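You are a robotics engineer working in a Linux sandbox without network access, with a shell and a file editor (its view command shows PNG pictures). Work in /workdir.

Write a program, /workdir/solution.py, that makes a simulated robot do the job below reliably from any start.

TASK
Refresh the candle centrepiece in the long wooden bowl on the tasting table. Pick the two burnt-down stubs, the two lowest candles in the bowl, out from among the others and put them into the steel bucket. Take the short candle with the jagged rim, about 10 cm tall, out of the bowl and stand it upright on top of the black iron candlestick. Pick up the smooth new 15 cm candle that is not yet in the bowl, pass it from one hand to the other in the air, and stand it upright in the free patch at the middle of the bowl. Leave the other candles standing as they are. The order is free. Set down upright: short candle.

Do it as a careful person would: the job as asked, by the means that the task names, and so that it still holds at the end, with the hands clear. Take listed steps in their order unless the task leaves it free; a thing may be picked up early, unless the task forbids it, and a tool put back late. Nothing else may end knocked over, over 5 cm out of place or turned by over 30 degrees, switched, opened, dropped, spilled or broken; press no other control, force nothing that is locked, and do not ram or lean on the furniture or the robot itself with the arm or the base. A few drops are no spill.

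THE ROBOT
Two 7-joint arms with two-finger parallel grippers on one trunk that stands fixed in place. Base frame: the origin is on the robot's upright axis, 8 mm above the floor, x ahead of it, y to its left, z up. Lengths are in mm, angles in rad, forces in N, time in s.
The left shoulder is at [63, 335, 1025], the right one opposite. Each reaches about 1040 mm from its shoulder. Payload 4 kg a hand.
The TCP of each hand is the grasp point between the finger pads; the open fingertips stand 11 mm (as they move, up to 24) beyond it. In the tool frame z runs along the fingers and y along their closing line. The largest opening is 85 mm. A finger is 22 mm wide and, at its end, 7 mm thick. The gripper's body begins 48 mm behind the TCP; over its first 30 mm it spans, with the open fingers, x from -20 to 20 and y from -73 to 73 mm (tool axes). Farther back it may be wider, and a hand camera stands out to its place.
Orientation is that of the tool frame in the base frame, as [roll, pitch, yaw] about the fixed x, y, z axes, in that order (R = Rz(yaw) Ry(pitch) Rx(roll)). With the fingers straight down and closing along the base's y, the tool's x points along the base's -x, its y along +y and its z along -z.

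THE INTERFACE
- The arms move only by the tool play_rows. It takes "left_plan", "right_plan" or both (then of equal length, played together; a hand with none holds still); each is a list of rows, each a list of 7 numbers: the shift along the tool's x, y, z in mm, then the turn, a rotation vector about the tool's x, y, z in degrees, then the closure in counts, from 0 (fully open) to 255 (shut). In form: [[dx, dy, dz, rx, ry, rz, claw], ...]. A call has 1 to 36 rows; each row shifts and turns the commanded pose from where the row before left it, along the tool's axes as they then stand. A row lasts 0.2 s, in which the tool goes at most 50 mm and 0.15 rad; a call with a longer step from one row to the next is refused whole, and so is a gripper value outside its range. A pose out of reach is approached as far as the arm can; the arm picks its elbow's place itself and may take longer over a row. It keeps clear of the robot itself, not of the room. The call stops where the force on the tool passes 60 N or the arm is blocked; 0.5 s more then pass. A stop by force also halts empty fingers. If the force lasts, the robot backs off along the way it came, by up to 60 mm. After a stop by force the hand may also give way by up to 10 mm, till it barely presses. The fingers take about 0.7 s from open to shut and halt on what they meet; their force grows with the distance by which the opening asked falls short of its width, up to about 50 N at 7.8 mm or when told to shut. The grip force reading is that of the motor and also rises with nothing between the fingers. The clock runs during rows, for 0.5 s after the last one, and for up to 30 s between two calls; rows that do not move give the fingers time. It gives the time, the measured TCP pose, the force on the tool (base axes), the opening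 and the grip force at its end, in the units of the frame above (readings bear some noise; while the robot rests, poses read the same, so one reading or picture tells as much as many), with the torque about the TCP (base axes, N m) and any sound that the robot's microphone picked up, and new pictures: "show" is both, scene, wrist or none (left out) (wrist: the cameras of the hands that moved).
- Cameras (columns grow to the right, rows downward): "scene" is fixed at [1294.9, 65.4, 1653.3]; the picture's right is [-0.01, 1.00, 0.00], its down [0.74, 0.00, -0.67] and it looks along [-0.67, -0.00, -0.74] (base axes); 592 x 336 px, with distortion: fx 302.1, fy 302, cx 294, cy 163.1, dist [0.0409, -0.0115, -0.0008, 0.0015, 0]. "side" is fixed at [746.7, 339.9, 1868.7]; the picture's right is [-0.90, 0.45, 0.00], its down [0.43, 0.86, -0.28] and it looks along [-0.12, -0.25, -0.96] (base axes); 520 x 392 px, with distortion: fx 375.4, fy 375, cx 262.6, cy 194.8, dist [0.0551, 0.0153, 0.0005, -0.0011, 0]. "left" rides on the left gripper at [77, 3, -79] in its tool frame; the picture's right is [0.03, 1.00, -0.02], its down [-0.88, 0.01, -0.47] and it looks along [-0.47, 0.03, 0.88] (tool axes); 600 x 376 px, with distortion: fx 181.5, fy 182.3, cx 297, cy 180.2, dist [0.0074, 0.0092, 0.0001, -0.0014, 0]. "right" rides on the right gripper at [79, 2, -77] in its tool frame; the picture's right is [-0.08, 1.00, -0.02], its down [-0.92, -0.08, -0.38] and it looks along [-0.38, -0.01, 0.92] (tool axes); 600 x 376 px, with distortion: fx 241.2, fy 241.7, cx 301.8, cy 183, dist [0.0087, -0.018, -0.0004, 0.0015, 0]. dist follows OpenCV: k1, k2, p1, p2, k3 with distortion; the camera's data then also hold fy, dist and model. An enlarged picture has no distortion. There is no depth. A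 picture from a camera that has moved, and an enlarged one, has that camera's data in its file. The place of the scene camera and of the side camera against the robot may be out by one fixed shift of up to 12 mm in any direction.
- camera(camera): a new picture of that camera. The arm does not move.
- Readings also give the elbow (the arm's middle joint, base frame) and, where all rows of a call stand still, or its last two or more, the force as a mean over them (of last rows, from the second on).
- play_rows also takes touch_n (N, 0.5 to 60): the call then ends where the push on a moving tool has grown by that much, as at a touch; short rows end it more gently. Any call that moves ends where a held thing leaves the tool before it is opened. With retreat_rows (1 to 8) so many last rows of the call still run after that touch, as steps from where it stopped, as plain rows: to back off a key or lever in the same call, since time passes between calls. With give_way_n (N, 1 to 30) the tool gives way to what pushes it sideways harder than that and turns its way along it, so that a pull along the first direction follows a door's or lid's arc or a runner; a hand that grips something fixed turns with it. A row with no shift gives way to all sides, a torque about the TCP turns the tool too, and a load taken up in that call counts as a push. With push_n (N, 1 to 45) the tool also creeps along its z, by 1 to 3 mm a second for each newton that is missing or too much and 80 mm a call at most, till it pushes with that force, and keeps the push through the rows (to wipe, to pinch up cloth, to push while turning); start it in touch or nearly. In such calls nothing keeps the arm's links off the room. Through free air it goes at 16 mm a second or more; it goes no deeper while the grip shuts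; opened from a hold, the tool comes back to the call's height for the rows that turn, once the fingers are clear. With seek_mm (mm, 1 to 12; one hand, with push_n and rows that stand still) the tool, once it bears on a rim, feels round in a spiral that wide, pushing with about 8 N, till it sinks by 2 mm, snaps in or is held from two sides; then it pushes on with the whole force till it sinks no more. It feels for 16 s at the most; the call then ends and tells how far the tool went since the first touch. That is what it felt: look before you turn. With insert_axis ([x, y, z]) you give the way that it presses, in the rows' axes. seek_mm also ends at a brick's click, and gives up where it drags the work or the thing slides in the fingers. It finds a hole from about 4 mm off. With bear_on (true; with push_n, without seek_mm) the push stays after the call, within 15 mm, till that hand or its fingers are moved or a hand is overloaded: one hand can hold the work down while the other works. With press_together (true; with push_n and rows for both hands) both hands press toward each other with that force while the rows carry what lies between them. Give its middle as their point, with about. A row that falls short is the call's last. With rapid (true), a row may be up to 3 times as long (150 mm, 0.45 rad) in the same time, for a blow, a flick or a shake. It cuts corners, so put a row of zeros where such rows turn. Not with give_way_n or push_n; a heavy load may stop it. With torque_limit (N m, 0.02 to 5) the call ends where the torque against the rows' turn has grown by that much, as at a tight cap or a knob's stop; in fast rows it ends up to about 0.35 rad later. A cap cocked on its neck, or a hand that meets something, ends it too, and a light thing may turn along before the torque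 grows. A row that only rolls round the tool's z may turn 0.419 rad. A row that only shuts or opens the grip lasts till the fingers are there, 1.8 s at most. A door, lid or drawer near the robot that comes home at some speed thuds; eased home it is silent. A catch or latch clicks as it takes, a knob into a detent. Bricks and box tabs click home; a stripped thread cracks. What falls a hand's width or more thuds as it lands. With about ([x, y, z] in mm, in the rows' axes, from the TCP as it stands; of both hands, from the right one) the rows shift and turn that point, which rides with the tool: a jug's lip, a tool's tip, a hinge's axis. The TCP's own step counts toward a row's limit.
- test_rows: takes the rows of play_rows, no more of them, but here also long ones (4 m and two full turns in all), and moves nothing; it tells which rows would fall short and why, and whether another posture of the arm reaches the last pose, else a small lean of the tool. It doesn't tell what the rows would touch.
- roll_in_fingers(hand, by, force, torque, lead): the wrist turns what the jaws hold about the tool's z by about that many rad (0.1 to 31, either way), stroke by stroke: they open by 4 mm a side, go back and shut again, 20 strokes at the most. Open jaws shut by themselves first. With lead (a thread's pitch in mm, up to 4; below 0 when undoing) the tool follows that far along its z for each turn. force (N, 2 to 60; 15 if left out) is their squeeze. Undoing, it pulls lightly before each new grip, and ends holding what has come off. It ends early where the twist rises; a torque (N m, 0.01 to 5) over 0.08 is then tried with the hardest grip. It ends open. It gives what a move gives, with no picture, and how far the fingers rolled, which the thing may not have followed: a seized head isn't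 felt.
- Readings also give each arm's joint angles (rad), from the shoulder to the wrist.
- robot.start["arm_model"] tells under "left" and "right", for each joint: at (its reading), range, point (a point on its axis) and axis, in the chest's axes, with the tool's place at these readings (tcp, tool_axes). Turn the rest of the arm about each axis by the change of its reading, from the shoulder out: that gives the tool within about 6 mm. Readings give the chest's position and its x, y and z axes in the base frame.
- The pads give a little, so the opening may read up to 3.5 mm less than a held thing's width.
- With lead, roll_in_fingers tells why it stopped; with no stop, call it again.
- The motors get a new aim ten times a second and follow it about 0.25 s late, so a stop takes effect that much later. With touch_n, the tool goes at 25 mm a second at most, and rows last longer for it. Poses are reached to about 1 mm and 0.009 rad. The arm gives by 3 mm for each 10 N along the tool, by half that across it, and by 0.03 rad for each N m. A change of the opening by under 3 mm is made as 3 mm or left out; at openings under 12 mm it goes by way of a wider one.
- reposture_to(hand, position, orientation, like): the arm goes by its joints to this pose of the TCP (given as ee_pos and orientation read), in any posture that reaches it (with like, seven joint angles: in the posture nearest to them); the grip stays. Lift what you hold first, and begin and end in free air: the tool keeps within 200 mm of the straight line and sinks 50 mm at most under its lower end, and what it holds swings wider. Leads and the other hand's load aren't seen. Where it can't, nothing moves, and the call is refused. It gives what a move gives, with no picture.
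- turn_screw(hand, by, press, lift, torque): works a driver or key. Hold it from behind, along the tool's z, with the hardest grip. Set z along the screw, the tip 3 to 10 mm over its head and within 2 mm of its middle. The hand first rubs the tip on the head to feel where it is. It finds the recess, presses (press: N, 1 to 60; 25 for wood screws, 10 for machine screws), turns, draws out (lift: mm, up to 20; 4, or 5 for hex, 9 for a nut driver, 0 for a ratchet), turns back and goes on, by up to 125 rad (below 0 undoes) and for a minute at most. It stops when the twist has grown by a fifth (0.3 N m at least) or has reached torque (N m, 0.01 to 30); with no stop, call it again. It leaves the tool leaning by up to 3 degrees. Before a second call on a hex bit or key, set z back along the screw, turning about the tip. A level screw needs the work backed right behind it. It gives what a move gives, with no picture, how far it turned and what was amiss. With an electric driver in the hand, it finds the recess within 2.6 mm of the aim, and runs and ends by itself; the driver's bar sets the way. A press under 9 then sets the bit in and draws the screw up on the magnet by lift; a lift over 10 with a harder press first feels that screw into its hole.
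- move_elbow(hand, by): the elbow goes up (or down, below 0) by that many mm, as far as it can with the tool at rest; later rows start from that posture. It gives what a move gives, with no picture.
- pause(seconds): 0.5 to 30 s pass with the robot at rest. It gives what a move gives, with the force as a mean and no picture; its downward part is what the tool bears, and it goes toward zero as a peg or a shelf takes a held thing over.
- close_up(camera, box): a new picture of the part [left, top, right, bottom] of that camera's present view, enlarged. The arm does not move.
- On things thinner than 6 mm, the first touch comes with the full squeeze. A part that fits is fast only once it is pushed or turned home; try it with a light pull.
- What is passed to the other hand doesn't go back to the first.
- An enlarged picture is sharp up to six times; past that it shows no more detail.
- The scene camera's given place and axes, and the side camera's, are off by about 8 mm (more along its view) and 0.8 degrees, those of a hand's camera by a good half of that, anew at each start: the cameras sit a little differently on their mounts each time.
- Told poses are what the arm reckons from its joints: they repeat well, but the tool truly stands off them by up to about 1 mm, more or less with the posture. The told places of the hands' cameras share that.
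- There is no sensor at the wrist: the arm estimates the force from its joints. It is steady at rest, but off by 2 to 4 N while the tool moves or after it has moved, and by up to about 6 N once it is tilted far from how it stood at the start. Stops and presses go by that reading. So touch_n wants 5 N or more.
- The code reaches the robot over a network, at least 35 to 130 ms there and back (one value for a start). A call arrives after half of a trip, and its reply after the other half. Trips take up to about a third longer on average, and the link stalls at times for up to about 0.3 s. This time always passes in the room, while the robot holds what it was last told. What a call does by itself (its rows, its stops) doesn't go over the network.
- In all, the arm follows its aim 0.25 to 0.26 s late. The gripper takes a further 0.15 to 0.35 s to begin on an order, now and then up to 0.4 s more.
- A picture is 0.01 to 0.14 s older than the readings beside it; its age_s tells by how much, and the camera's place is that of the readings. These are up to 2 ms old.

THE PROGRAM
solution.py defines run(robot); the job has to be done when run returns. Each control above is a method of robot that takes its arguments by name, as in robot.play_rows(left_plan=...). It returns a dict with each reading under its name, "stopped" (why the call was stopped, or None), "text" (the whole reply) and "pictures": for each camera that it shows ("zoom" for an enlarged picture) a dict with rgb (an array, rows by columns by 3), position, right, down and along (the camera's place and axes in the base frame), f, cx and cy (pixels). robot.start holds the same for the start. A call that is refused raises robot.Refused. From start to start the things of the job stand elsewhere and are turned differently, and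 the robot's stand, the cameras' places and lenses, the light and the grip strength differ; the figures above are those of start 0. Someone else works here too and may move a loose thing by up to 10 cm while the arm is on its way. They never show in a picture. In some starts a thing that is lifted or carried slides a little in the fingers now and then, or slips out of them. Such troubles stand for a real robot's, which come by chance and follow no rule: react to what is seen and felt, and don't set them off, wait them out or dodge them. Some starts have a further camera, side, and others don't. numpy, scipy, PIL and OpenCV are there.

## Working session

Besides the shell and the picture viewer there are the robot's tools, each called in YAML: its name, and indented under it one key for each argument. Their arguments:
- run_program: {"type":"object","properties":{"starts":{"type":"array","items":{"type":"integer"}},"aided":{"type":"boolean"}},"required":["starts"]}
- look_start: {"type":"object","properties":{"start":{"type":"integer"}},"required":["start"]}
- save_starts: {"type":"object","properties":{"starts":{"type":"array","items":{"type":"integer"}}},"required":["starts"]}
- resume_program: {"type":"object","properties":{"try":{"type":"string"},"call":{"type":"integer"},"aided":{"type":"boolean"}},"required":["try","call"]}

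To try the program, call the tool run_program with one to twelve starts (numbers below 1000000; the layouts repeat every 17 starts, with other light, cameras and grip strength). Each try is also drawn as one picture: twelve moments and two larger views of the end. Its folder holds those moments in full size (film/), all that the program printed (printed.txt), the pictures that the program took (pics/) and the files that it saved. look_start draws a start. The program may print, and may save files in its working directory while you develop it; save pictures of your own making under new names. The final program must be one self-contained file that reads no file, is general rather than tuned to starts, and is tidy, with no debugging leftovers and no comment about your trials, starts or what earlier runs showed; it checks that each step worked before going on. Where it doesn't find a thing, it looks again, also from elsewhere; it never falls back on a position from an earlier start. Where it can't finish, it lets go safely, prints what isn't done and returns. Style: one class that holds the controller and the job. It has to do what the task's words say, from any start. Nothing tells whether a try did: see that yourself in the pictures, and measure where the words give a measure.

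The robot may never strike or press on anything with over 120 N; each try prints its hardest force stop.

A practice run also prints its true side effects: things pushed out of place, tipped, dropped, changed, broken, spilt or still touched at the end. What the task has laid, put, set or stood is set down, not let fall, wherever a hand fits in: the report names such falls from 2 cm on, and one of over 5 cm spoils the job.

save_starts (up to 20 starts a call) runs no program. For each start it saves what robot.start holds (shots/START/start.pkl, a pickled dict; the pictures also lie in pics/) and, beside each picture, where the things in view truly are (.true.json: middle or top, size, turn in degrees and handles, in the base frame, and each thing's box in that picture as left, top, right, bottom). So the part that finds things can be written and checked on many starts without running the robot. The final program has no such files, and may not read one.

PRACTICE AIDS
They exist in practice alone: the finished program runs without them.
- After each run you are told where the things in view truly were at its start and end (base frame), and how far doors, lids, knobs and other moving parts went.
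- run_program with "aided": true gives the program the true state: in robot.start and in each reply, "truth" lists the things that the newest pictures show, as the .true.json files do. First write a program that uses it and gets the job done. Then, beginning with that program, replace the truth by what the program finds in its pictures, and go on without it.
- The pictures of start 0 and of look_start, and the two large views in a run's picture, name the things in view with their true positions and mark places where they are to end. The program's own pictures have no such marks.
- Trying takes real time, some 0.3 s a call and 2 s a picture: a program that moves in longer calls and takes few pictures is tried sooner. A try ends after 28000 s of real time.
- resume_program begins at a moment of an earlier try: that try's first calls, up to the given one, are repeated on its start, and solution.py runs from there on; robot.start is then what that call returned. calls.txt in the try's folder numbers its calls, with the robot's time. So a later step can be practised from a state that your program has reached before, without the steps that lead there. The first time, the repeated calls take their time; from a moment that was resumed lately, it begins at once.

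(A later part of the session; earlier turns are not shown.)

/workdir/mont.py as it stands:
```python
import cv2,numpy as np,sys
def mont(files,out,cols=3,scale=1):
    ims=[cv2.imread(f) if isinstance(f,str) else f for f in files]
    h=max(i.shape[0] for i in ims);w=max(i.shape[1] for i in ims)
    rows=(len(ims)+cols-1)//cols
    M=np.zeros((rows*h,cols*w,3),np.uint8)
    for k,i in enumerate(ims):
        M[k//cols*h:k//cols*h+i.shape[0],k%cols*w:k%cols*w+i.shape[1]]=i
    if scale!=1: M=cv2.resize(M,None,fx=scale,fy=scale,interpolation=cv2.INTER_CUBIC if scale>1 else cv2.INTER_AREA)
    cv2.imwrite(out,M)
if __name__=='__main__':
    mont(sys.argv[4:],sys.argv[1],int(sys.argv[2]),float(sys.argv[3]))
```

View /workdir/v/a.png

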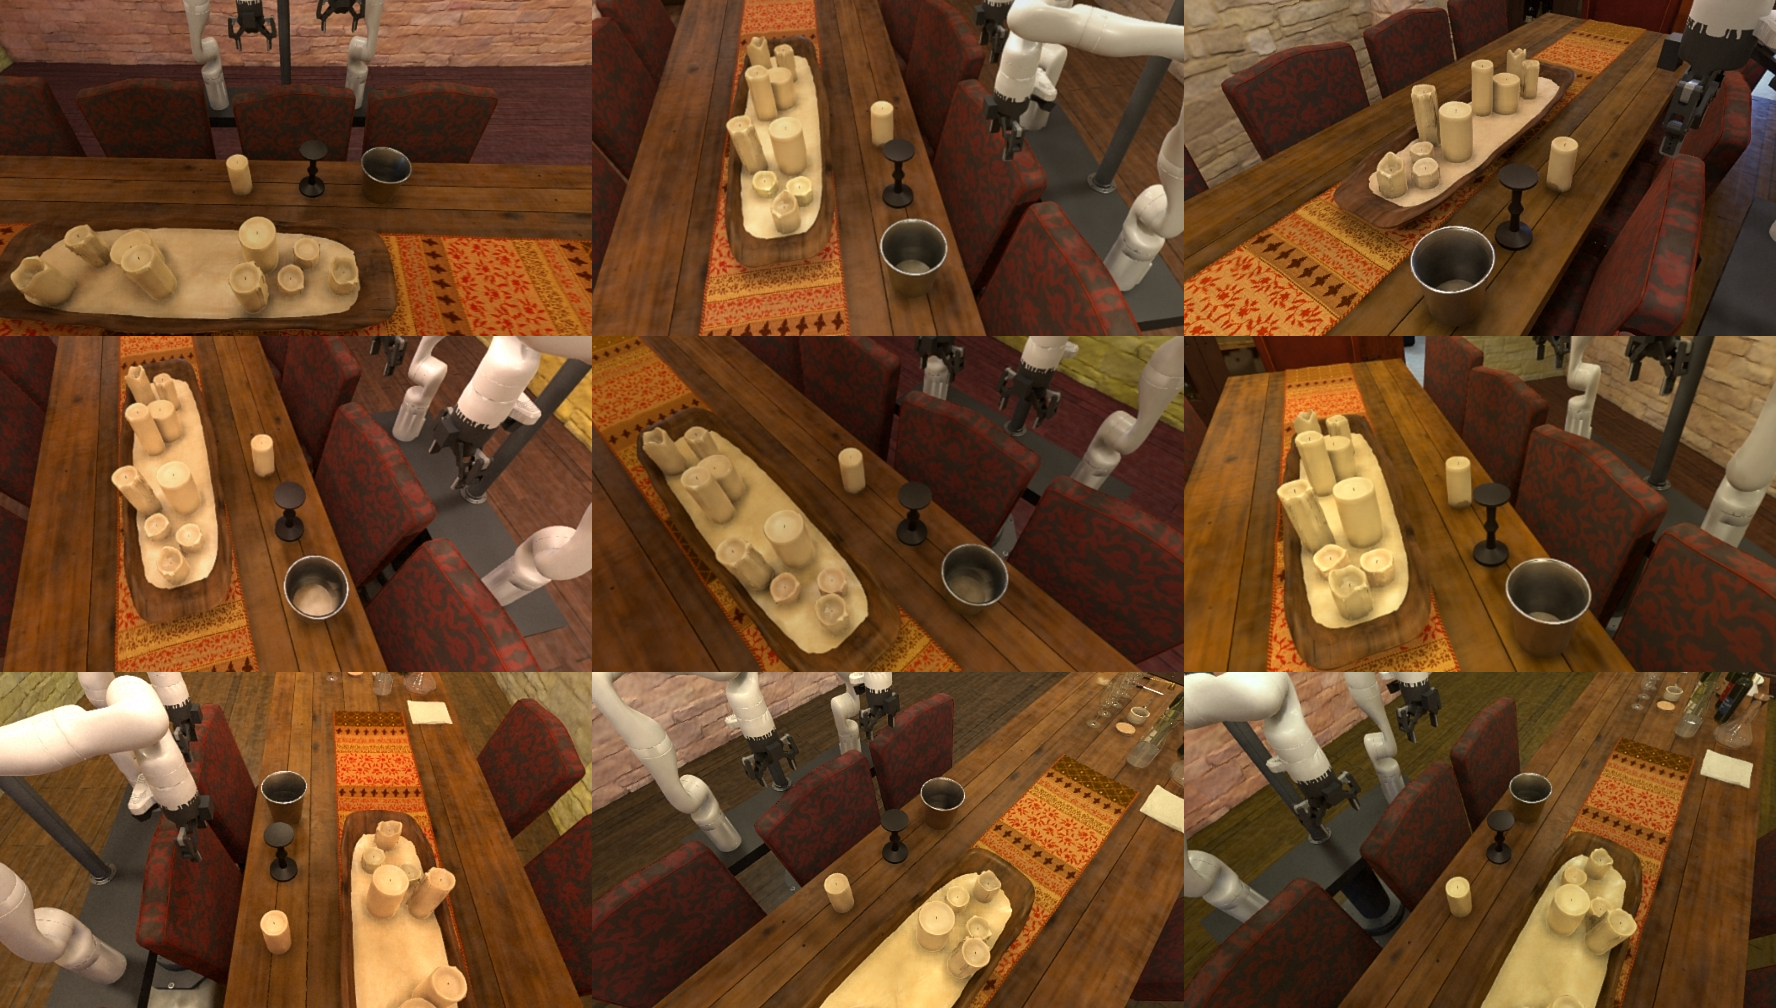

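View /workdir/v/b.png

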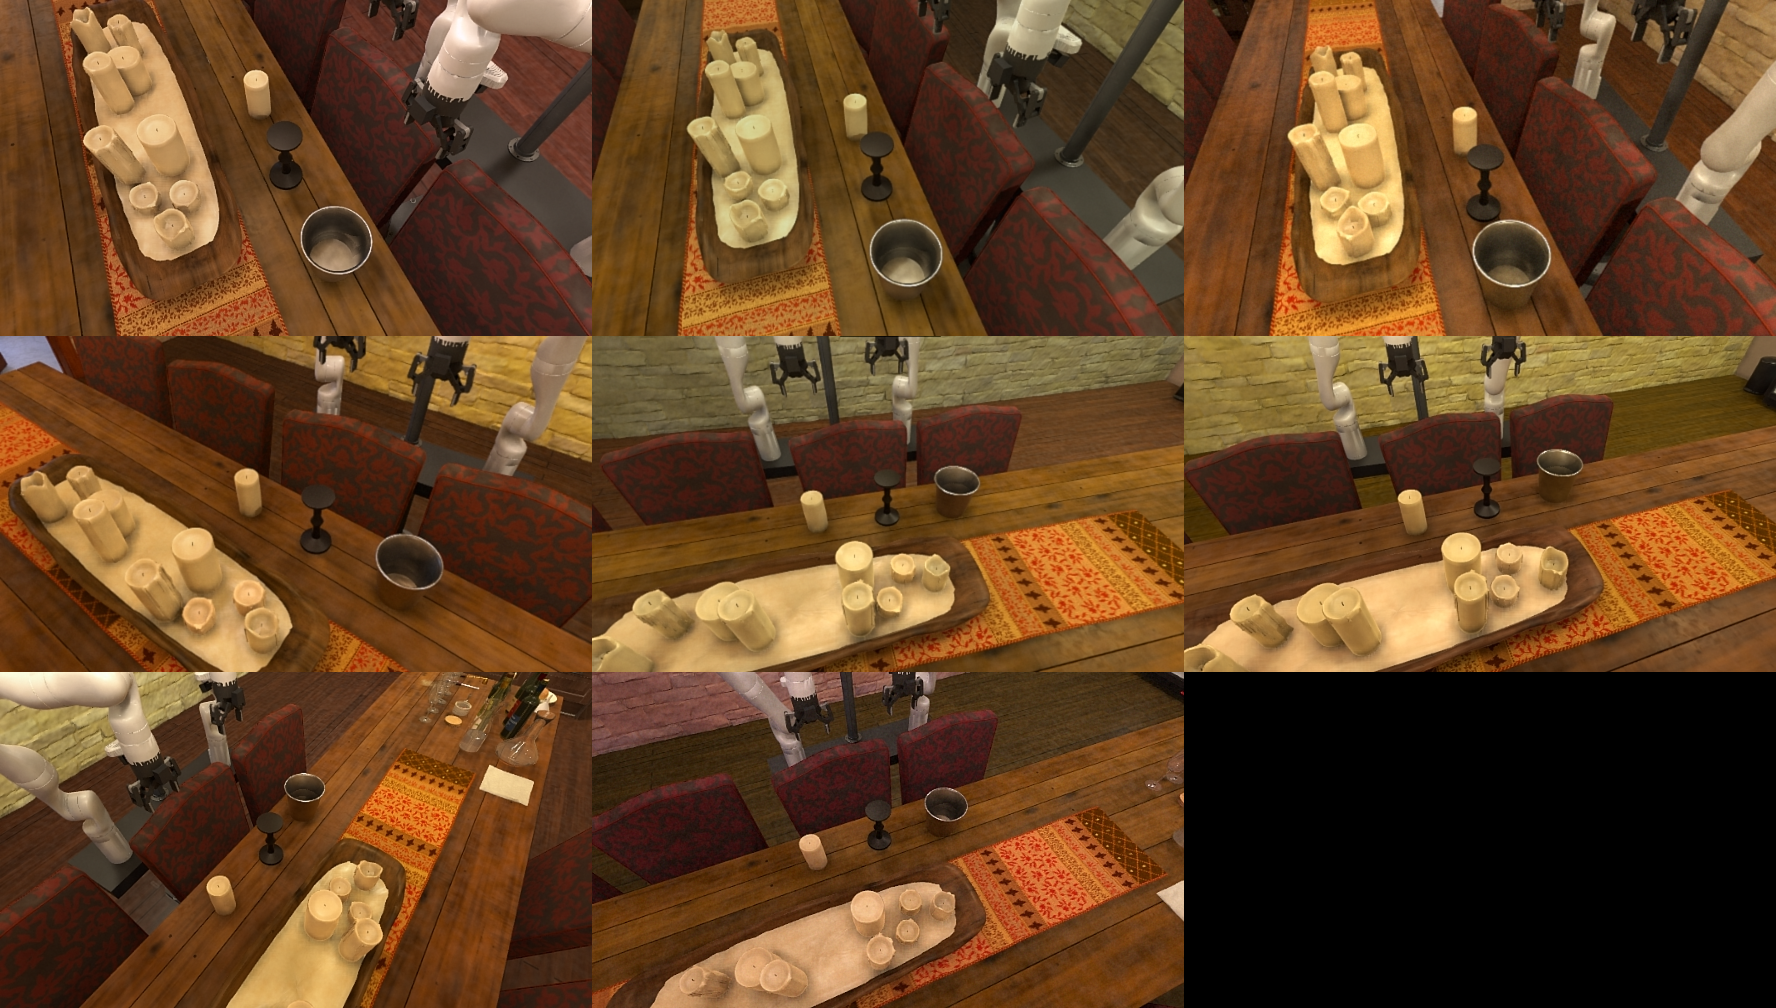

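View /workdir/v/c.png

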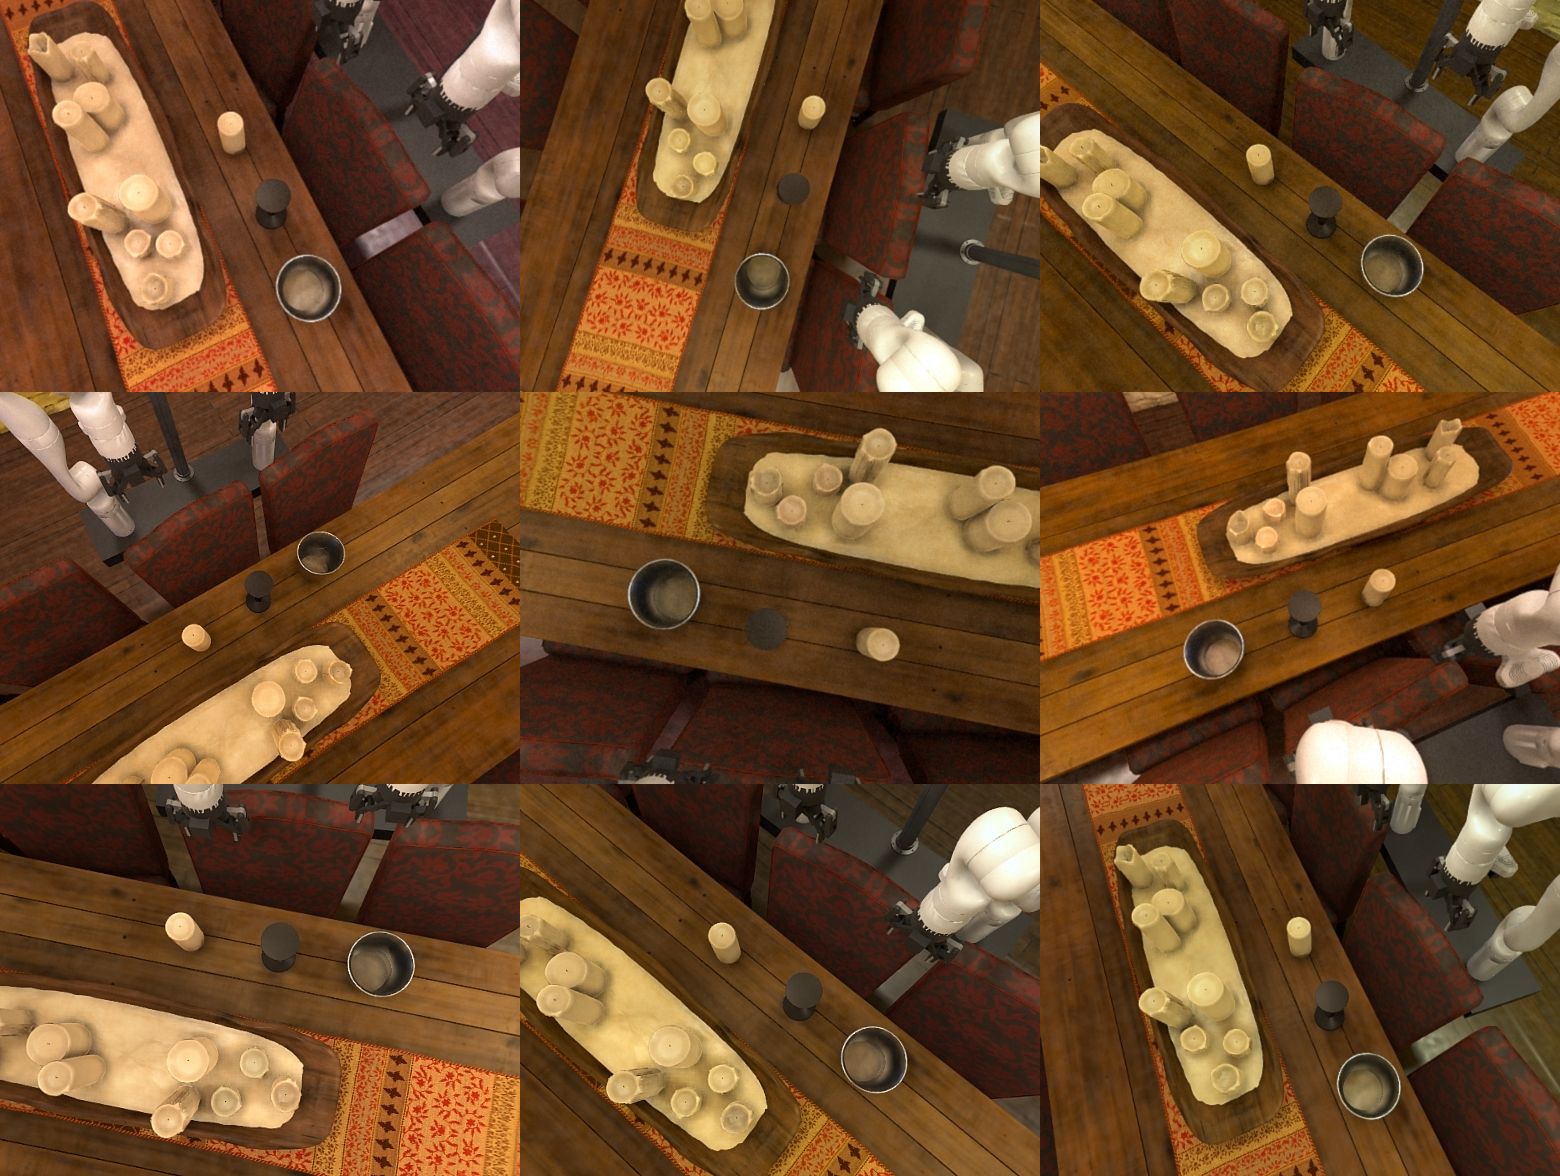

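```bash
cd /workdir; cat > lib.py <<'E'
import numpy as np,cv2,pickle,json,glob
def load(s): return pickle.load(open(f'/workdir/shots/{s}/start.pkl','rb'))
def truth(s):
    th={}
    for f in glob.glob(f'/workdir/shots/{s}/pics/*.true.json'):
        for t in json.load(open(f))['things']:
            th[(t['name'],tuple(t.get('centre',t.get('top'))))]=t
    out={}
    for (n,c),t in th.items():
        k={'candle stub':'stubA' if t['size'][-1]>56 else 'stubB',"dough bowl's middle":'mid','iron candlestick':'stick','new pillar candle':'new','short ragged candle':'rag','steel spittoon':'bucket'}[n]
        t['c']=np.array(c);out[k]=t
    return out
class Cam:
    def __init__(s,p):
        s.rgb=p.get('rgb');s.o=np.array(p['position'],float);s.R=np.array([p['right'],p['down'],p['along']],float)
        s.K=np.array([[p['f'],0,p['cx']],[0,p.get('fy',p['f']),p['cy']],[0,0,1.]]);s.d=np.array(p.get('dist',np.zeros(5)),float)
    def proj(s,P):
        P=np.asarray(P,float);q=(P.reshape(-1,3)-s.o)@s.R.T
        return cv2.projectPoints(q,np.zeros(3),np.zeros(3),s.K,s.d)[0].reshape(P.shape[:-1]+(2,))
    def ray(s,uv):
        uv=np.asarray(uv,float);n=cv2.undistortPoints(uv.reshape(-1,1,2),s.K,s.d).reshape(-1,2)
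        d=np.c_[n,np.ones(len(n))]@s.R;d/=np.linalg.norm(d,axis=1)[:,None];return d.reshape(uv.shape[:-1]+(3,))
    def onz(s,uv,z):
        d=s.ray(uv);return s.o+d*((z-s.o[2])/d[...,2:3])
def tri(obs):
    A=np.zeros((3,3));b=np.zeros(3)
    for c,uv in obs:
        d=c.ray(uv);M=np.eye(3)-np.outer(d,d);A+=M;b+=M@c.o
    P=np.linalg.solve(A,b);return P,[np.linalg.norm(c.proj(P)-uv) for c,uv in obs]
E
python3 -c "
from lib import *
np.set_printoptions(precision=1,suppress=True)
p=load(0)['pictures'];C={k:Cam(v) for k,v in p.items()}
print(tri([(C['right'],(196,56)),(C['left'],(60,75))]))
print(tri([(C['right'],(200,92)),(C['left'],(62,93))]))
print(tri([(C['right'],(588,25)),(C['left'],(343,88))]))
for s in range(17):
    p=load(s)['pictures'];print(s,[(k,v['rgb'].shape[:2],v['f'],v['model'],v['dist'][0]) for k,v in p.items()],p['left']['along'],p['right']['along'])
"
cat > solution.py <<'E'
import pickle, numpy as np
def run(robot):
    import cv2
    st=robot.start
    print(st['truth'])
    out=[]
    for cam in ('scene','side'):
        p=st['pictures'][cam]
        R=np.array([p['right'],p['down'],p['along']])
        for t in st['truth']:
            if t['name'] in ('short ragged candle',):
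                q=R@(np.array(t['centre'])+[0,-110,0]-p['position'])
                u,v=p['cx']+p['f']*q[0]/q[2],p['cy']+p['f']*q[1]/q[2]
                h,w=p['rgb'].shape[:2]
                box=[max(0,u-70),max(0,v-70),min(w,u+70),min(h,v+70)]
                r=robot.close_up(camera=cam,box=[int(b) for b in box])
                z=r['pictures']['zoom'];print(box,z['rgb'].shape,{k:v for k,v in z.items() if k!='rgb'});print(r['text'])
    for box in ([0,0,600,376],[150,150,450,338],[230,200,330,290],[250,240,290,280]):
        r=robot.close_up(camera='right',box=box)
        z=r['pictures']['zoom'];print(box,z['rgb'].shape,{k:v for k,v in z.items() if k!='rgb'})
    r=robot.test_rows(right_plan=[[-300,0,0,0,0,0,0],[-300,0,0,0,0,0,0]]);print(r)
    r=robot.play_rows(right_plan=[[0,0,-30,0,0,0,0]]);print(r)
E
```

```text
(array([ 249.1, -198.2,  928.2]), [np.float64(1.6177797384079078), np.float64(1.6430755606723686)])
(array([ 283.4, -201.7,  935.4]), [np.float64(5.061753844271584), np.float64(4.720094452747116)])
(array([249. , 287.1, 942.1]), [np.float64(2.1153060224739555), np.float64(1.5686235658972492)])
0 [('scene', (336, 592), 302.1, 'radial', np.float64(0.0409)), ('right', (376, 600), 241.2, 'radial', np.float64(0.0087)), ('left', (376, 600), 181.5, 'radial', np.float64(0.0074)), ('side', (392, 520), 375.4, 'radial', np.float64(0.0551))] [ 0.5  0.  -0.9] [ 0.4 -0.  -0.9]
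1 [('scene', (336, 592), 460.6, 'radial', np.float64(0.0225)), ('right', (376, 600), 239.0, 'radial', np.float64(-0.0213)), ('left', (376, 600), 218.1, 'radial', np.float64(-0.0237)), ('side', (392, 520), 327.8, 'radial', np.float64(0.0931))] [ 0.5  0.  -0.9] [ 0.4  0.  -0.9]
2 [('scene', (336, 592), 384.0, 'radial', np.float64(0.0401)), ('right', (376, 600), 182.2, 'radial', np.float64(-0.0101)), ('left', (376, 600), 231.7, 'radial', np.float64(-0.0347)), ('side', (392, 520), 351.5, 'radial', np.float64(0.0606))] [ 0.4  0.1 -0.9] [ 0.5 -0.1 -0.9]
3 [('scene', (336, 592), 338.9, 'radial', np.float64(0.0267)), ('right', (376, 600), 235.1, 'radial', np.float64(-0.0409)), ('left', (376, 600), 180.3, 'radial', np.float64(-0.0018)), ('side', (392, 520), 302.3, 'radial', np.float64(0.0991))] [ 0.5 -0.  -0.9] [ 0.4 -0.  -0.9]
4 [('scene', (336, 592), 357.8, 'radial', np.float64(0.043)), ('right', (376, 600), 175.3, 'radial', np.float64(0.013)), ('left', (376, 600), 207.2, 'radial', np.float64(-0.0506)), ('side', (392, 520), 429.2, 'radial', np.float64(0.052))] [ 0.5  0.  -0.9] [ 0.4  0.  -0.9]
5 [('scene', (336, 592), 385.4, 'radial', np.float64(0.0358)), ('right', (376, 600), 182.0, 'radial', np.float64(-0.0244)), ('left', (376, 600), 188.0, 'radial', np.float64(-0.0473)), ('side', (392, 520), 340.8, 'radial', np.float64(0.0692))] [ 0.5 -0.1 -0.9] [ 0.4  0.1 -0.9]
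6 [('scene', (336, 592), 325.9, 'radial', np.float64(-0.0109)), ('right', (376, 600), 173.2, 'radial', np.float64(0.0141)), ('left', (376, 600), 193.1, 'radial', np.float64(-0.0592)), ('side', (392, 520), 411.2, 'radial', np.float64(0.0752))] [ 0.4 -0.  -0.9] [ 0.4  0.  -0.9]
7 [('scene', (336, 592), 306.5, 'radial', np.float64(-0.0024)), ('right', (376, 600), 197.1, 'radial', np.float64(-0.0138)), ('left', (376, 600), 219.5, 'radial', np.float64(-0.0607)), ('side', (392, 520), 386.4, 'radial', np.float64(0.1))] [ 0.5  0.1 -0.9] [ 0.4 -0.  -0.9]
8 [('scene', (336, 592), 297.5, 'radial', np.float64(0.0362)), ('right', (376, 600), 186.1, 'radial', np.float64(-0.0209)), ('left', (376, 600), 164.5, 'radial', np.float64(0.0002)), ('side', (392, 520), 367.1, 'radial', np.float64(0.0623))] [ 0.4  0.1 -0.9] [ 0.4  0.  -0.9]
9 [('scene', (336, 592), 392.3, 'radial', np.float64(0.0494)), ('right', (376, 600), 203.9, 'radial', np.float64(-0.0313)), ('left', (376, 600), 195.0, 'radial', np.float64(-0.006)), ('side', (392, 520), 354.5, 'radial', np.float64(0.0652))] [ 0.4 -0.  -0.9] [ 0.4  0.  -0.9]
10 [('scene', (336, 592), 359.9, 'radial', np.float64(0.0499)), ('right', (376, 600), 213.2, 'radial', np.float64(0.0105)), ('left', (376, 600), 228.2, 'radial', np.float64(-0.0418)), ('side', (392, 520), 375.8, 'radial', np.float64(0.1))] [ 0.4 -0.1 -0.9] [ 0.4 -0.  -0.9]
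11 [('scene', (336, 592), 377.2, 'radial', np.float64(0.0138)), ('right', (376, 600), 201.5, 'radial', np.float64(-0.0383)), ('left', (376, 600), 197.8, 'radial', np.float64(-0.0302)), ('side', (392, 520), 305.8, 'radial', np.float64(0.0905))] [ 0.5 -0.1 -0.9] [ 0.5 -0.  -0.9]
12 [('scene', (336, 592), 366.8, 'radial', np.float64(0.009)), ('right', (376, 600), 188.2, 'radial', np.float64(-0.0257)), ('left', (376, 600), 169.8, 'radial', np.float64(0.0008)), ('side', (392, 520), 311.6, 'radial', np.float64(0.06))] [ 0.4 -0.1 -0.9] [ 0.4 -0.  -0.9]
13 [('scene', (336, 592), 289.5, 'radial', np.float64(0.0622)), ('right', (376, 600), 252.2, 'radial', np.float64(-0.0593)), ('left', (376, 600), 235.3, 'radial', np.float64(0.0152)), ('side', (392, 520), 367.7, 'radial', np.float64(0.041))] [ 0.4  0.  -0.9] [ 0.5  0.  -0.9]
14 [('scene', (336, 592), 305.3, 'radial', np.float64(-0.0032)), ('right', (376, 600), 205.8, 'radial', np.float64(-0.0588)), ('left', (376, 600), 178.6, 'radial', np.float64(0.0133)), ('side', (392, 520), 333.7, 'radial', np.float64(0.1))] [ 0.4 -0.  -0.9] [ 0.5  0.1 -0.9]
15 [('scene', (336, 592), 290.0, 'radial', np.float64(0.0197)), ('right', (376, 600), 184.5, 'radial', np.float64(-0.0451)), ('left', (376, 600), 194.8, 'radial', np.float64(-0.014)), ('side', (392, 520), 355.6, 'radial', np.float64(0.0598))] [ 0.4 -0.  -0.9] [ 0.5  0.1 -0.9]
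16 [('scene', (336, 592), 286.1, 'radial', np.float64(-0.0081)), ('right', (376, 600), 210.8, 'radial', np.float64(-0.0217)), ('left', (376, 600), 194.9, 'radial', np.float64(-0.0113)), ('side', (392, 520), 383.3, 'radial', np.float64(0.1))] [ 0.5  0.  -0.9] [ 0.4  0.1 -0.9]
```

run_program:
  starts: [3]
  aided: true

```text
start 3: the program ran to its end; ended at 1 s after 8 calls; force stops 0; side effects: none; picture: runs/002_start3/film.png
truly, at the start (base frame, mm): candle stub middle [918.0, 2.0, 829.0], turned -163.0 degrees; steel spittoon middle [600.0, 250.0, 830.0], turned -164.0 degrees; candle stub middle [1013.0, -60.0, 825.0], turned 165.0 degrees; short ragged candle middle [968.0, 90.0, 852.0], turned 95.0 degrees; iron candlestick middle [611.0, -2.0, 856.0], turned 171.0 degrees; new pillar candle middle [645.0, -264.0, 829.0], turned -177.0 degrees; dough bowl's middle top [968.0, -298.0, 799.0], turned -178.0 degrees
truly, at the end (base frame, mm): candle stub middle [918.0, 2.0, 829.0], turned -163.0 degrees; steel spittoon middle [600.0, 250.0, 830.0], turned -164.0 degrees; candle stub middle [1013.0, -60.0, 825.0], turned 165.0 degrees; short ragged candle middle [968.0, 90.0, 852.0], turned 95.0 degrees; iron candlestick middle [611.0, -2.0, 856.0], turned 171.0 degrees; new pillar candle middle [645.0, -264.0, 829.0], turned -177.0 degrees; dough bowl's middle top [968.0, -298.0, 799.0], turned -178.0 degrees
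t_torque: [-0.03, 0.07, 0.04]\nleft_opening: 85.1\nleft_finger_force: 0.1\nleft_joint angles: [0.534, 0.033, 0.014, 1.272, 0.0, 1.838, 2.625]\nleft_elbow: [75.0, 327.0, 1445.1]\nright_ee_pos: [331.1, -178.8, 1246.3]\nright_orientation: [3.14, 0.002, 3.14]\nright_contact_force: [-0.3, 0.5, -1.9]\nright_wrist_torque: [-0.05, 0.02, -0.04]\nright_opening: 85.1\nright_finger_force: 0.0\nright_joint angles: [0.482, 0.038, -0.023, 1.173, 0.0, 1.929, 2.635]\nright_elbow: [76.8, -326.9, 1445.1]\nright joints allow a turn about the tool's z of: [5.585, -0.349]\nchest position: [-0.0, -0.0, 1024.7]\nchest axes: [[1.0, 0.0, 0.0], [0.0, 1.0, 0.0], [0.0, 0.0, 1.0]]", 't': 1.2, 'left_ee_pos': [334.2, 170.9, 1218.1], 'left_orientation': [3.14, -0.002, 3.138], 'left_contact_force': [0.0, 0.3, -0.1], 'left_wrist_torque': [-0.03, 0.07, 0.04], 'left_opening': 85.1, 'left_finger_force': 0.1, 'left_joint angles': [0.534, 0.033, 0.014, 1.272, 0.0, 1.838, 2.625], 'left_elbow': [75.0, 327.0, 1445.1], 'right_ee_pos': [331.1, -178.8, 1246.3], 'right_orientation': [3.14, 0.002, 3.14], 'right_contact_force': [-0.3, 0.5, -1.9], 'right_wrist_torque': [-0.05, 0.02, -0.04], 'right_opening': 85.1, 'right_finger_force': 0.0, 'right_joint angles': [0.482, 0.038, -0.023, 1.173, 0.0, 1.929, 2.635], 'right_elbow': [76.8, -326.9, 1445.1], "right joints allow a turn about the tool's z of": [5.585, -0.349], 'chest position': [-0.0, -0.0, 1024.7], 'chest axes': [[1.0, 0.0, 0.0], [0.0, 1.0, 0.0], [0.0, 0.0, 1.0]], 'truth': [{'name': 'candle stub', 'centre': [918.0, 2.0, 829.0], 'size': [74.0, 75.0, 60.0], 'yaw': -163.0, 'tilt': 0, 'foot_top_z': [799.0, 859.0]}, {'name': 'steel spittoon', 'centre': [600.0, 250.0, 830.0], 'size': [160.0, 156.0, 152.0], 'yaw': -164.0, 'tilt': 0, 'foot_top_z': [754.0, 907.0]}, {'name':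 'candle stub', 'centre': [1013.0, -60.0, 825.0], 'size': [76.0, 77.0, 52.0], 'yaw': 165.0, 'tilt': 0, 'foot_top_z': [799.0, 851.0]}, {'name': 'short ragged candle', 'centre': [968.0, 90.0, 852.0], 'size': [79.0, 74.0, 104.0], 'yaw': 95.0, 'tilt': 0, 'foot_top_z': [799.0, 904.0]}, {'name': 'iron candlestick', 'centre': [611.0, -2.0, 856.0], 'size': [99.0, 99.0, 203.0], 'yaw': 171.0, 'tilt': 0, 'foot_top_z': [754.0, 957.0]}, {'name': 'new pillar candle', 'centre': [645.0, -264.0, 829.0], 'size': [74.0, 74.0, 150.0], 'yaw': -177.0, 'tilt': 0, 'foot_top_z': [754.0, 904.0]}, {'name': "dough bowl's middle", 'top': [968.0, -298.0, 799.0], 'size': [170.0, 150.0], 'yaw': -178.0}], 'pictures': {}}
```

```bash
cd /workdir; ls runs/002_start3 runs/002_start3/pics; cut -c1-700 runs/002_start3/printed.txt | sed -n 2,14p; cat runs/002_start3/calls.txt | cut -c1-200
```

```text
runs/002_start3:
calls.txt
film
film.png
pics
printed.txt
solution.py

runs/002_start3/pics:
000_left.json
000_left.png
000_right.json
000_right.png
000_scene.json
000_scene.png
000_side.json
000_side.png
001_zoom.json
001_zoom.png
002_zoom.json
002_zoom.png
003_zoom.json
003_zoom.png
004_zoom.json
004_zoom.png
005_zoom.json
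005_zoom.png
006_zoom.json
006_zoom.png
[np.float64(101.26355531163267), np.float64(123.70223960009426), np.float64(241.26355531163267), np.float64(263.70223960009423)] (335, 592, 3) {'position': array([ 736.6,  512.7, 1741.2]), 'right': array([-0.9777,  0.2102,  0.    ]), 'down': array([ 0.1757,  0.8173, -0.5487]), 'along': array([-0.1153, -0.5365, -0.836 ]), 'f': 812.5, 'cx': 569.6, 'cy': 93.8, 'age_s': 0.083}
2.40 times; it has an f, cx and cy of its own
[np.float64(234.34673754171018), np.float64(226.4144387083321), np.float64(374.3467375417102), np.float64(366.4144387083321)] (392, 520, 3) {'position': array([ 873.5, -161.6, 1885.3]), 'right': array([0.4755, 0.8797, 0.    ]), 'down': array([ 0.8451, -0.4568, -0.2777]), 'along': array([-0.2443,  0.132 , -0.9607]), 'f': 864.5, 'cx': 115.1, 'cy': -62.5, 'age_s': 0.085}
2.86 times; it has an f, cx and cy of its own
[0, 0, 600, 376] (377, 600, 3) {'position': array([ 245.8, -176.2, 1297.3]), 'right': array([0.0546, 0.9983, 0.0223]), 'down': array([ 0.919 , -0.0589,  0.3899]), 'along': array([ 3.905e-01, -8.000e-04, -9.206e-01]), 'f': 206.2, 'cx': 294.8, 'cy': 196.0, 'age_s': 0.094}
[150, 150, 450, 338] (377, 600, 3) {'position': array([ 245.9, -176.2, 1297.3]), 'right': array([0.0546, 0.9983, 0.0222]), 'down': array([ 0.919, -0.059,  0.39 ]), 'along': array([ 3.905e-01, -9.000e-04, -9.205e-01]), 'f': 453.9, 'cx': 294.5, 'cy': 90.1, 'age_s': 0.077}
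[230, 200, 330, 290] (377, 600, 3) {'position': array([ 245.9, -176.2, 1297.3]), 'right': array([0.0547, 0.9983, 0.0222]), 'down': array([ 0.9189, -0.059 ,  0.3901]), 'along': array([ 3.906e-01, -9.000e-04, -9.205e-01]), 'f': 975.0, 'cx': 374.4, 'cy': -19.5, 'age_s': 0.08}
[250, 240, 290, 280] (377, 600, 3) {'position': array([ 245.9, -176.2, 1297.3]), 'right': array([0.0547, 0.9983, 0.0222]), 'down': array([ 0.9189, -0.059 ,  0.3901]), 'along': array([ 0.3906, -0.001 , -0.9205]), 'f': 2184.6, 'cx': 559.7, 'cy': -414.9, 'age_s': 0.073}
{'stopped': None, 'text': 'right hand would fall short: row 1, 2 (row 1: joint 6 at its end (1 is at the shoulder); short by 84.0 mm and 0.017 rad; no clear posture reaches the last pose from here)', 'right hand would fall short': 'row 1, 2 (row 1: joint 6 at its end (1 is at the shoulder); short by 84.0 mm and 0.017 rad; no clear posture reaches the last pose from here)', 'truth': [{'name': 'candle stub', 'centre': [918.0, 2.0, 829.0], 'size': [74.0, 75.0, 60.0], 'yaw': -163.0, 'tilt': 0, 'foot_top_z': [799.0, 859.0]}, {'name': 'steel spittoon', 'centre': [600.0, 250.0, 830.0], 'size': [160.0, 156.0, 152.0], 'yaw': -164.0, 'tilt': 0, 'foot_top_z': [754.0, 907.0]}, {'name': 'candle stub', 'c
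{'stopped': None, 'text': "t: 1.2\nleft_ee_pos: [334.2, 170.9, 1218.1]\nleft_orientation: [3.14, -0.002, 3.138]\nleft_contact_force: [0.0, 0.3, -0.1]\nleft_wrist_torque: [-0.03, 0.07, 0.04]\nleft_opening: 85.1\nleft_finger_force: 0.1\nleft_joint angles: [0.534, 0.033, 0.014, 1.272, 0.0, 1.838, 2.625]\nleft_elbow: [75.0, 327.0, 1445.1]\nright_ee_pos: [331.1, -178.8, 1246.3]\nright_orientation: [3.14, 0.002, 3.14]\nright_contact_force: [-0.3, 0.5, -1.9]\nright_wrist_torque: [-0.05, 0.02, -0.04]\nright_opening: 85.1\nright_finger_force: 0.0\nright_joint angles: [0.482, 0.038, -0.023, 1.173, 0.0, 1.929, 2.635]\nright_elbow: [76.8, -326.9, 1445.1]\nright joints allow a turn about the tool's z of:
1 0.1 s close_up
2 0.1 s close_up
3 0.2 s close_up
4 0.2 s close_up
5 0.3 s close_up
6 0.4 s close_up
7 0.4 s test_rows
8 1.2 s play_rows
```

```bash
cd /workdir; python3 mont.py v/a.png 3 1 runs/002_start3/pics/00{1,2,3,4,5,6}_zoom.png
```

```text
(no output)
```

View /workdir/v/a.png

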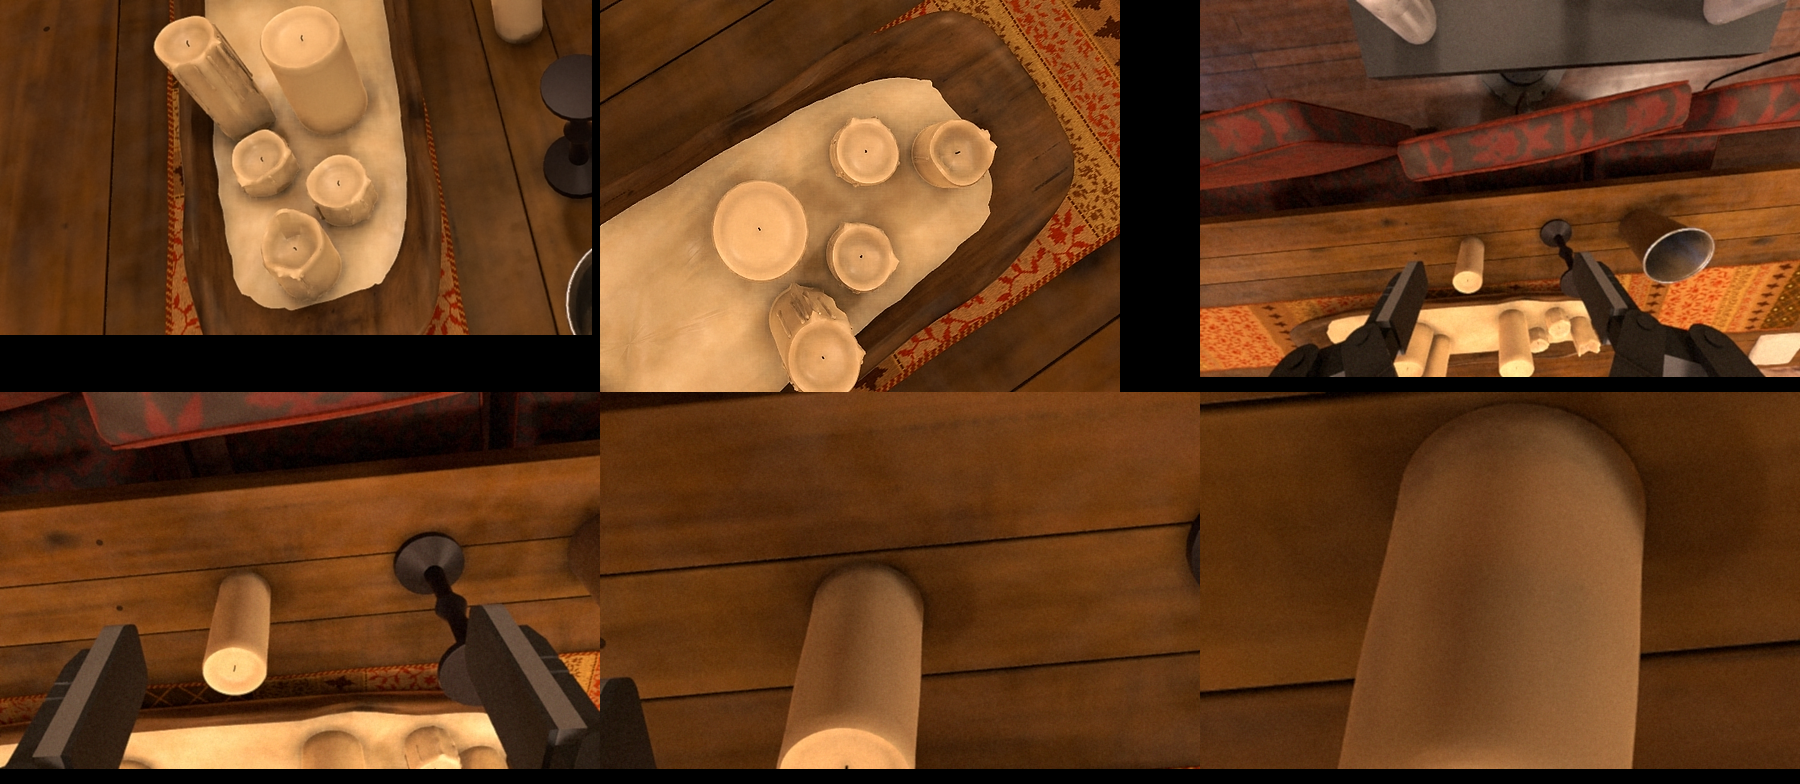

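View /workdir/runs/002_start3/film.png

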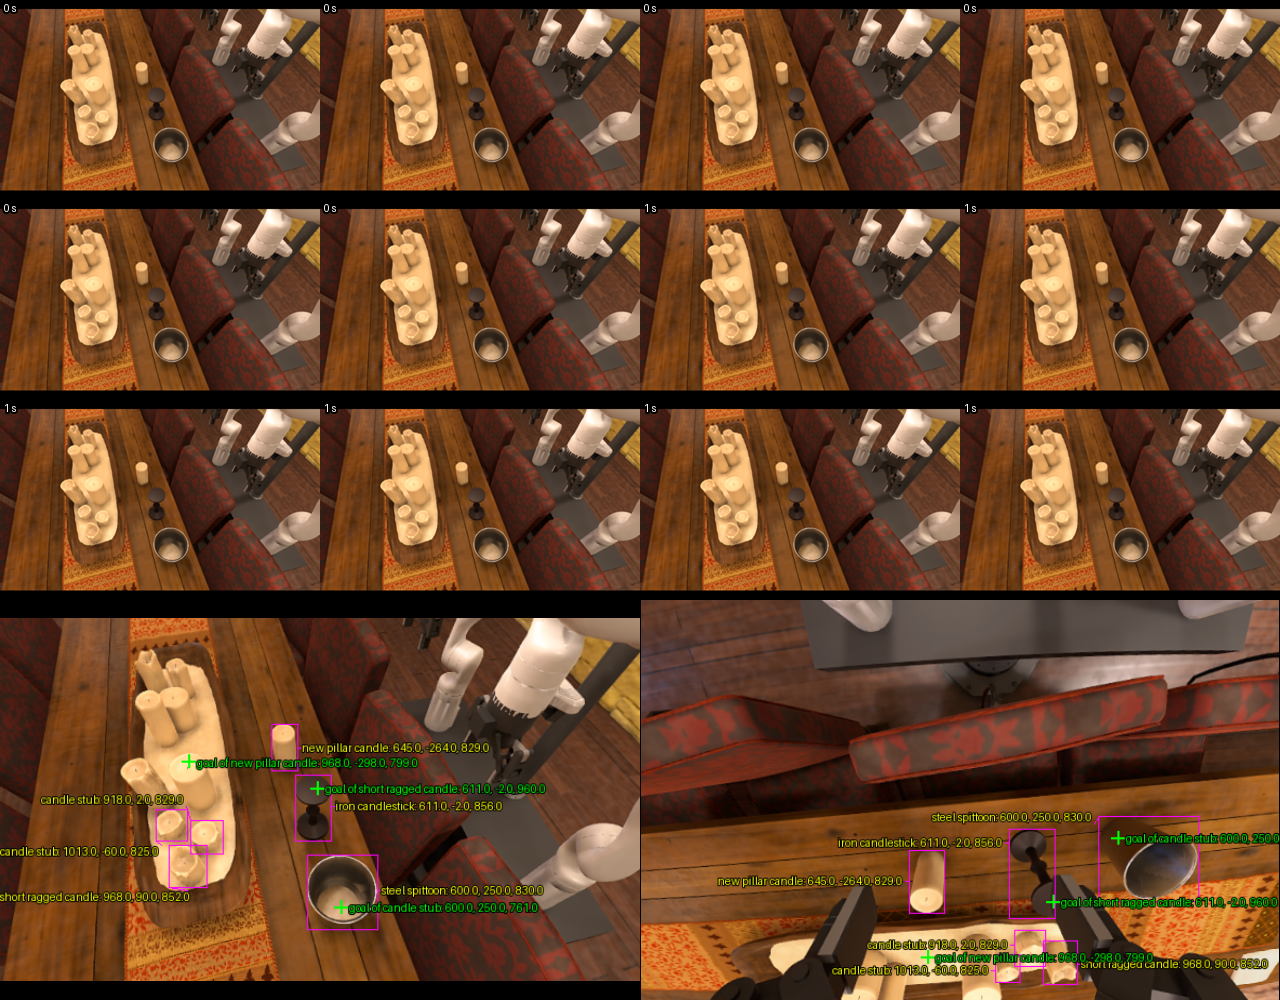

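```bash
cd /workdir; cat > t1.py <<'E'
from lib import *
np.set_printoptions(precision=1,suppress=True)
a=Cam(json.load(open('runs/002_start3/pics/001_zoom.json')));b=Cam(json.load(open('runs/002_start3/pics/002_zoom.json')))
for n,u,v in [('A',(338,184),(266,151)),('B',(261,160),(262,257)),('rag',(295,249),(358,153)),('fat',(301,38),(159,229)),('tall',(188,44),(223,357))]:
    print(n,tri([(a,u),(b,v)]))
# rectified views at the height of the fat candle's top, in the bowl frame
from mont import mont
ims=[]
for s in range(17):
    T=truth(s);p=load(s)['pictures'];c=Cam(p['side']);m=T['mid']['c'];yaw=np.radians(T['mid']['yaw']-180)
    ex=np.array([np.cos(yaw),np.sin(yaw),0]);ey=np.array([-np.sin(yaw),np.cos(yaw),0])
    X,Y=np.meshgrid(np.arange(-150,150),np.arange(0,300),indexing='ij')
    P=m+X[...,None]*ex+Y[...,None]*ey+[0,0,180]
    uv=c.proj(P).astype(np.float32);im=cv2.remap(c.rgb,uv[...,0],uv[...,1],cv2.INTER_CUBIC)[...,::-1].copy()
    print(s,[(k,np.array([(T[k]['c']-m)@ex,(T[k]['c']-m)@ey])) for k in('stubA','stubB','rag','stick','bucket','new')])
    q=T['stubB']['c']-m;cv2.circle(im,(int(q@ey),int(q@ex+150)),36,(0,0,255))
    ims.append(im)
mont(ims,'v/a.png',6)
E
python3 t1.py | sed 's/array//g'
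```

```text
A (([919.5,  11.5, 851.8]), [np.float64(1.39744802548396), np.float64(1.4571680872763546)])
B (([1017.2,  -51.3,  837.1]), [np.float64(2.621694001119123), np.float64(2.8914864683239294)])
rag (([968.5,  97.7, 875.5]), [np.float64(2.922761294443837), np.float64(2.9105387948522963)])
fat (([ 930.5, -141.6,  952.2]), [np.float64(0.34334961956993715), np.float64(0.38389224595425525)])
tall (([1059.1, -145.4,  970.6]), [np.float64(2.303665962034119), np.float64(2.797832692616236)])
0 [('stubA', ([-46.8, 280.5])), ('stubB', ([ 31.6, 240.3])), ('rag', ([ 25.7, 381.1])), ('stick', ([-347.6,  297.1])), ('bucket', ([-336.1,  540.6])), ('new', ([-333.5,   37.4]))]
1 [('stubA', ([-58.9, 295.1])), ('stubB', ([ 40.3, 244.3])), ('rag', ([-18.3, 386.4])), ('stick', ([-351.8,  298.2])), ('bucket', ([-337.8,  588. ])), ('new', ([-342.4,   38. ]))]
2 [('stubA', ([-46. , 308.5])), ('stubB', ([ 33.9, 236.7])), ('rag', ([  2.7, 388.9])), ('stick', ([-339.2,  312.2])), ('bucket', ([-331.4,  549.6])), ('new', ([-345.2,   54.4]))]
3 [('stubA', ([-39.5, 301.6])), ('stubB', ([ 53.3, 236.3])), ('rag', ([ 13.5, 387.8])), ('stick', ([-346.5,  308.3])), ('bucket', ([-348.7,  560.5])), ('new', ([-321.6,   45.3]))]
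4 [('stubA', ([-47.6, 302.5])), ('stubB', ([ 50. , 229.9])), ('rag', ([  1.9, 376.3])), ('stick', ([-344.1,  311.2])), ('bucket', ([-307.6,  557.6])), ('new', ([-333.7,   43.4]))]
5 [('stubA', ([-46.4, 309.2])), ('stubB', ([ 52.7, 246. ])), ('rag', ([ 16.3, 381.3])), ('stick', ([-338.2,  297.1])), ('bucket', ([-345. ,  568.1])), ('new', ([-336.8,   44.1]))]
6 [('stubA', ([-50.1, 296.8])), ('stubB', ([ 56.8, 245.9])), ('rag', ([  4.1, 388.8])), ('stick', ([-347.6,  301.9])), ('bucket', ([-351.7,  555.5])), ('new', ([-345.4,   47.1]))]
7 [('stubA', ([-46., 287.])), ('stubB', ([ 60., 253.])), ('rag', ([ -2., 380.])), ('stick', ([-343.,  312.])), ('bucket', ([-328.,  552.])), ('new', ([-331.,   44.]))]
8 [('stubA', ([-52.7, 292.4])), ('stubB', ([ 54.4, 232.8])), ('rag', ([ -2.4, 382.1])), ('stick', ([-341.6,  304.6])), ('bucket', ([-340.7,  547.1])), ('new', ([-346.7,   45.3]))]
9 [('stubA', ([-39.6, 291.7])), ('stubB', ([ 54.4, 250.7])), ('rag', ([  6., 379.])), ('stick', ([-322.5,  301. ])), ('bucket', ([-327.9,  580.6])), ('new', ([-341.9,   41.4]))]
10 [('stubA', ([-52.3, 299.6])), ('stubB', ([ 43.6, 235.7])), ('rag', ([  9.7, 382.3])), ('stick', ([-350.6,  301.6])), ('bucket', ([-339.9,  592.6])), ('new', ([-345.9,   53.1]))]
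11 [('stubA', ([-47.5, 302.8])), ('stubB', ([ 46.9, 253.5])), ('rag', ([  1.3, 382.2])), ('stick', ([-336.3,  311.9])), ('bucket', ([-323.7,  557.6])), ('new', ([-346.2,   57.1]))]
12 [('stubA', ([-51.5, 301.7])), ('stubB', ([ 49.9, 233.2])), ('rag', ([ -3.7, 386.1])), ('stick', ([-344.2,  308.2])), ('bucket', ([-332.5,  588.3])), ('new', ([-330.2,   56.4]))]
13 [('stubA', ([-42.9, 290.8])), ('stubB', ([ 51. , 230.1])), ('rag', ([  2.6, 378. ])), ('stick', ([-327.6,  310.8])), ('bucket', ([-316.1,  571.6])), ('new', ([-343.2,   47. ]))]
14 [('stubA', ([-53.9, 289.5])), ('stubB', ([ 38. , 242.9])), ('rag', ([ 31. , 385.8])), ('stick', ([-337.1,  311.3])), ('bucket', ([-346.6,  590.6])), ('new', ([-323.4,   48.7]))]
15 [('stubA', ([-38.9, 284. ])), ('stubB', ([ 51. , 245.2])), ('rag', ([ 11.5, 379.7])), ('stick', ([-340.1,  305. ])), ('bucket', ([-361.6,  569.2])), ('new', ([-346.7,   40.9]))]
16 [('stubA', ([-35.6, 296.5])), ('stubB', ([ 46.1, 247.8])), ('rag', ([ 17.8, 386.5])), ('stick', ([-346.5,  305.3])), ('bucket', ([-315.2,  569.3])), ('new', ([-342.9,   46.1]))]
```

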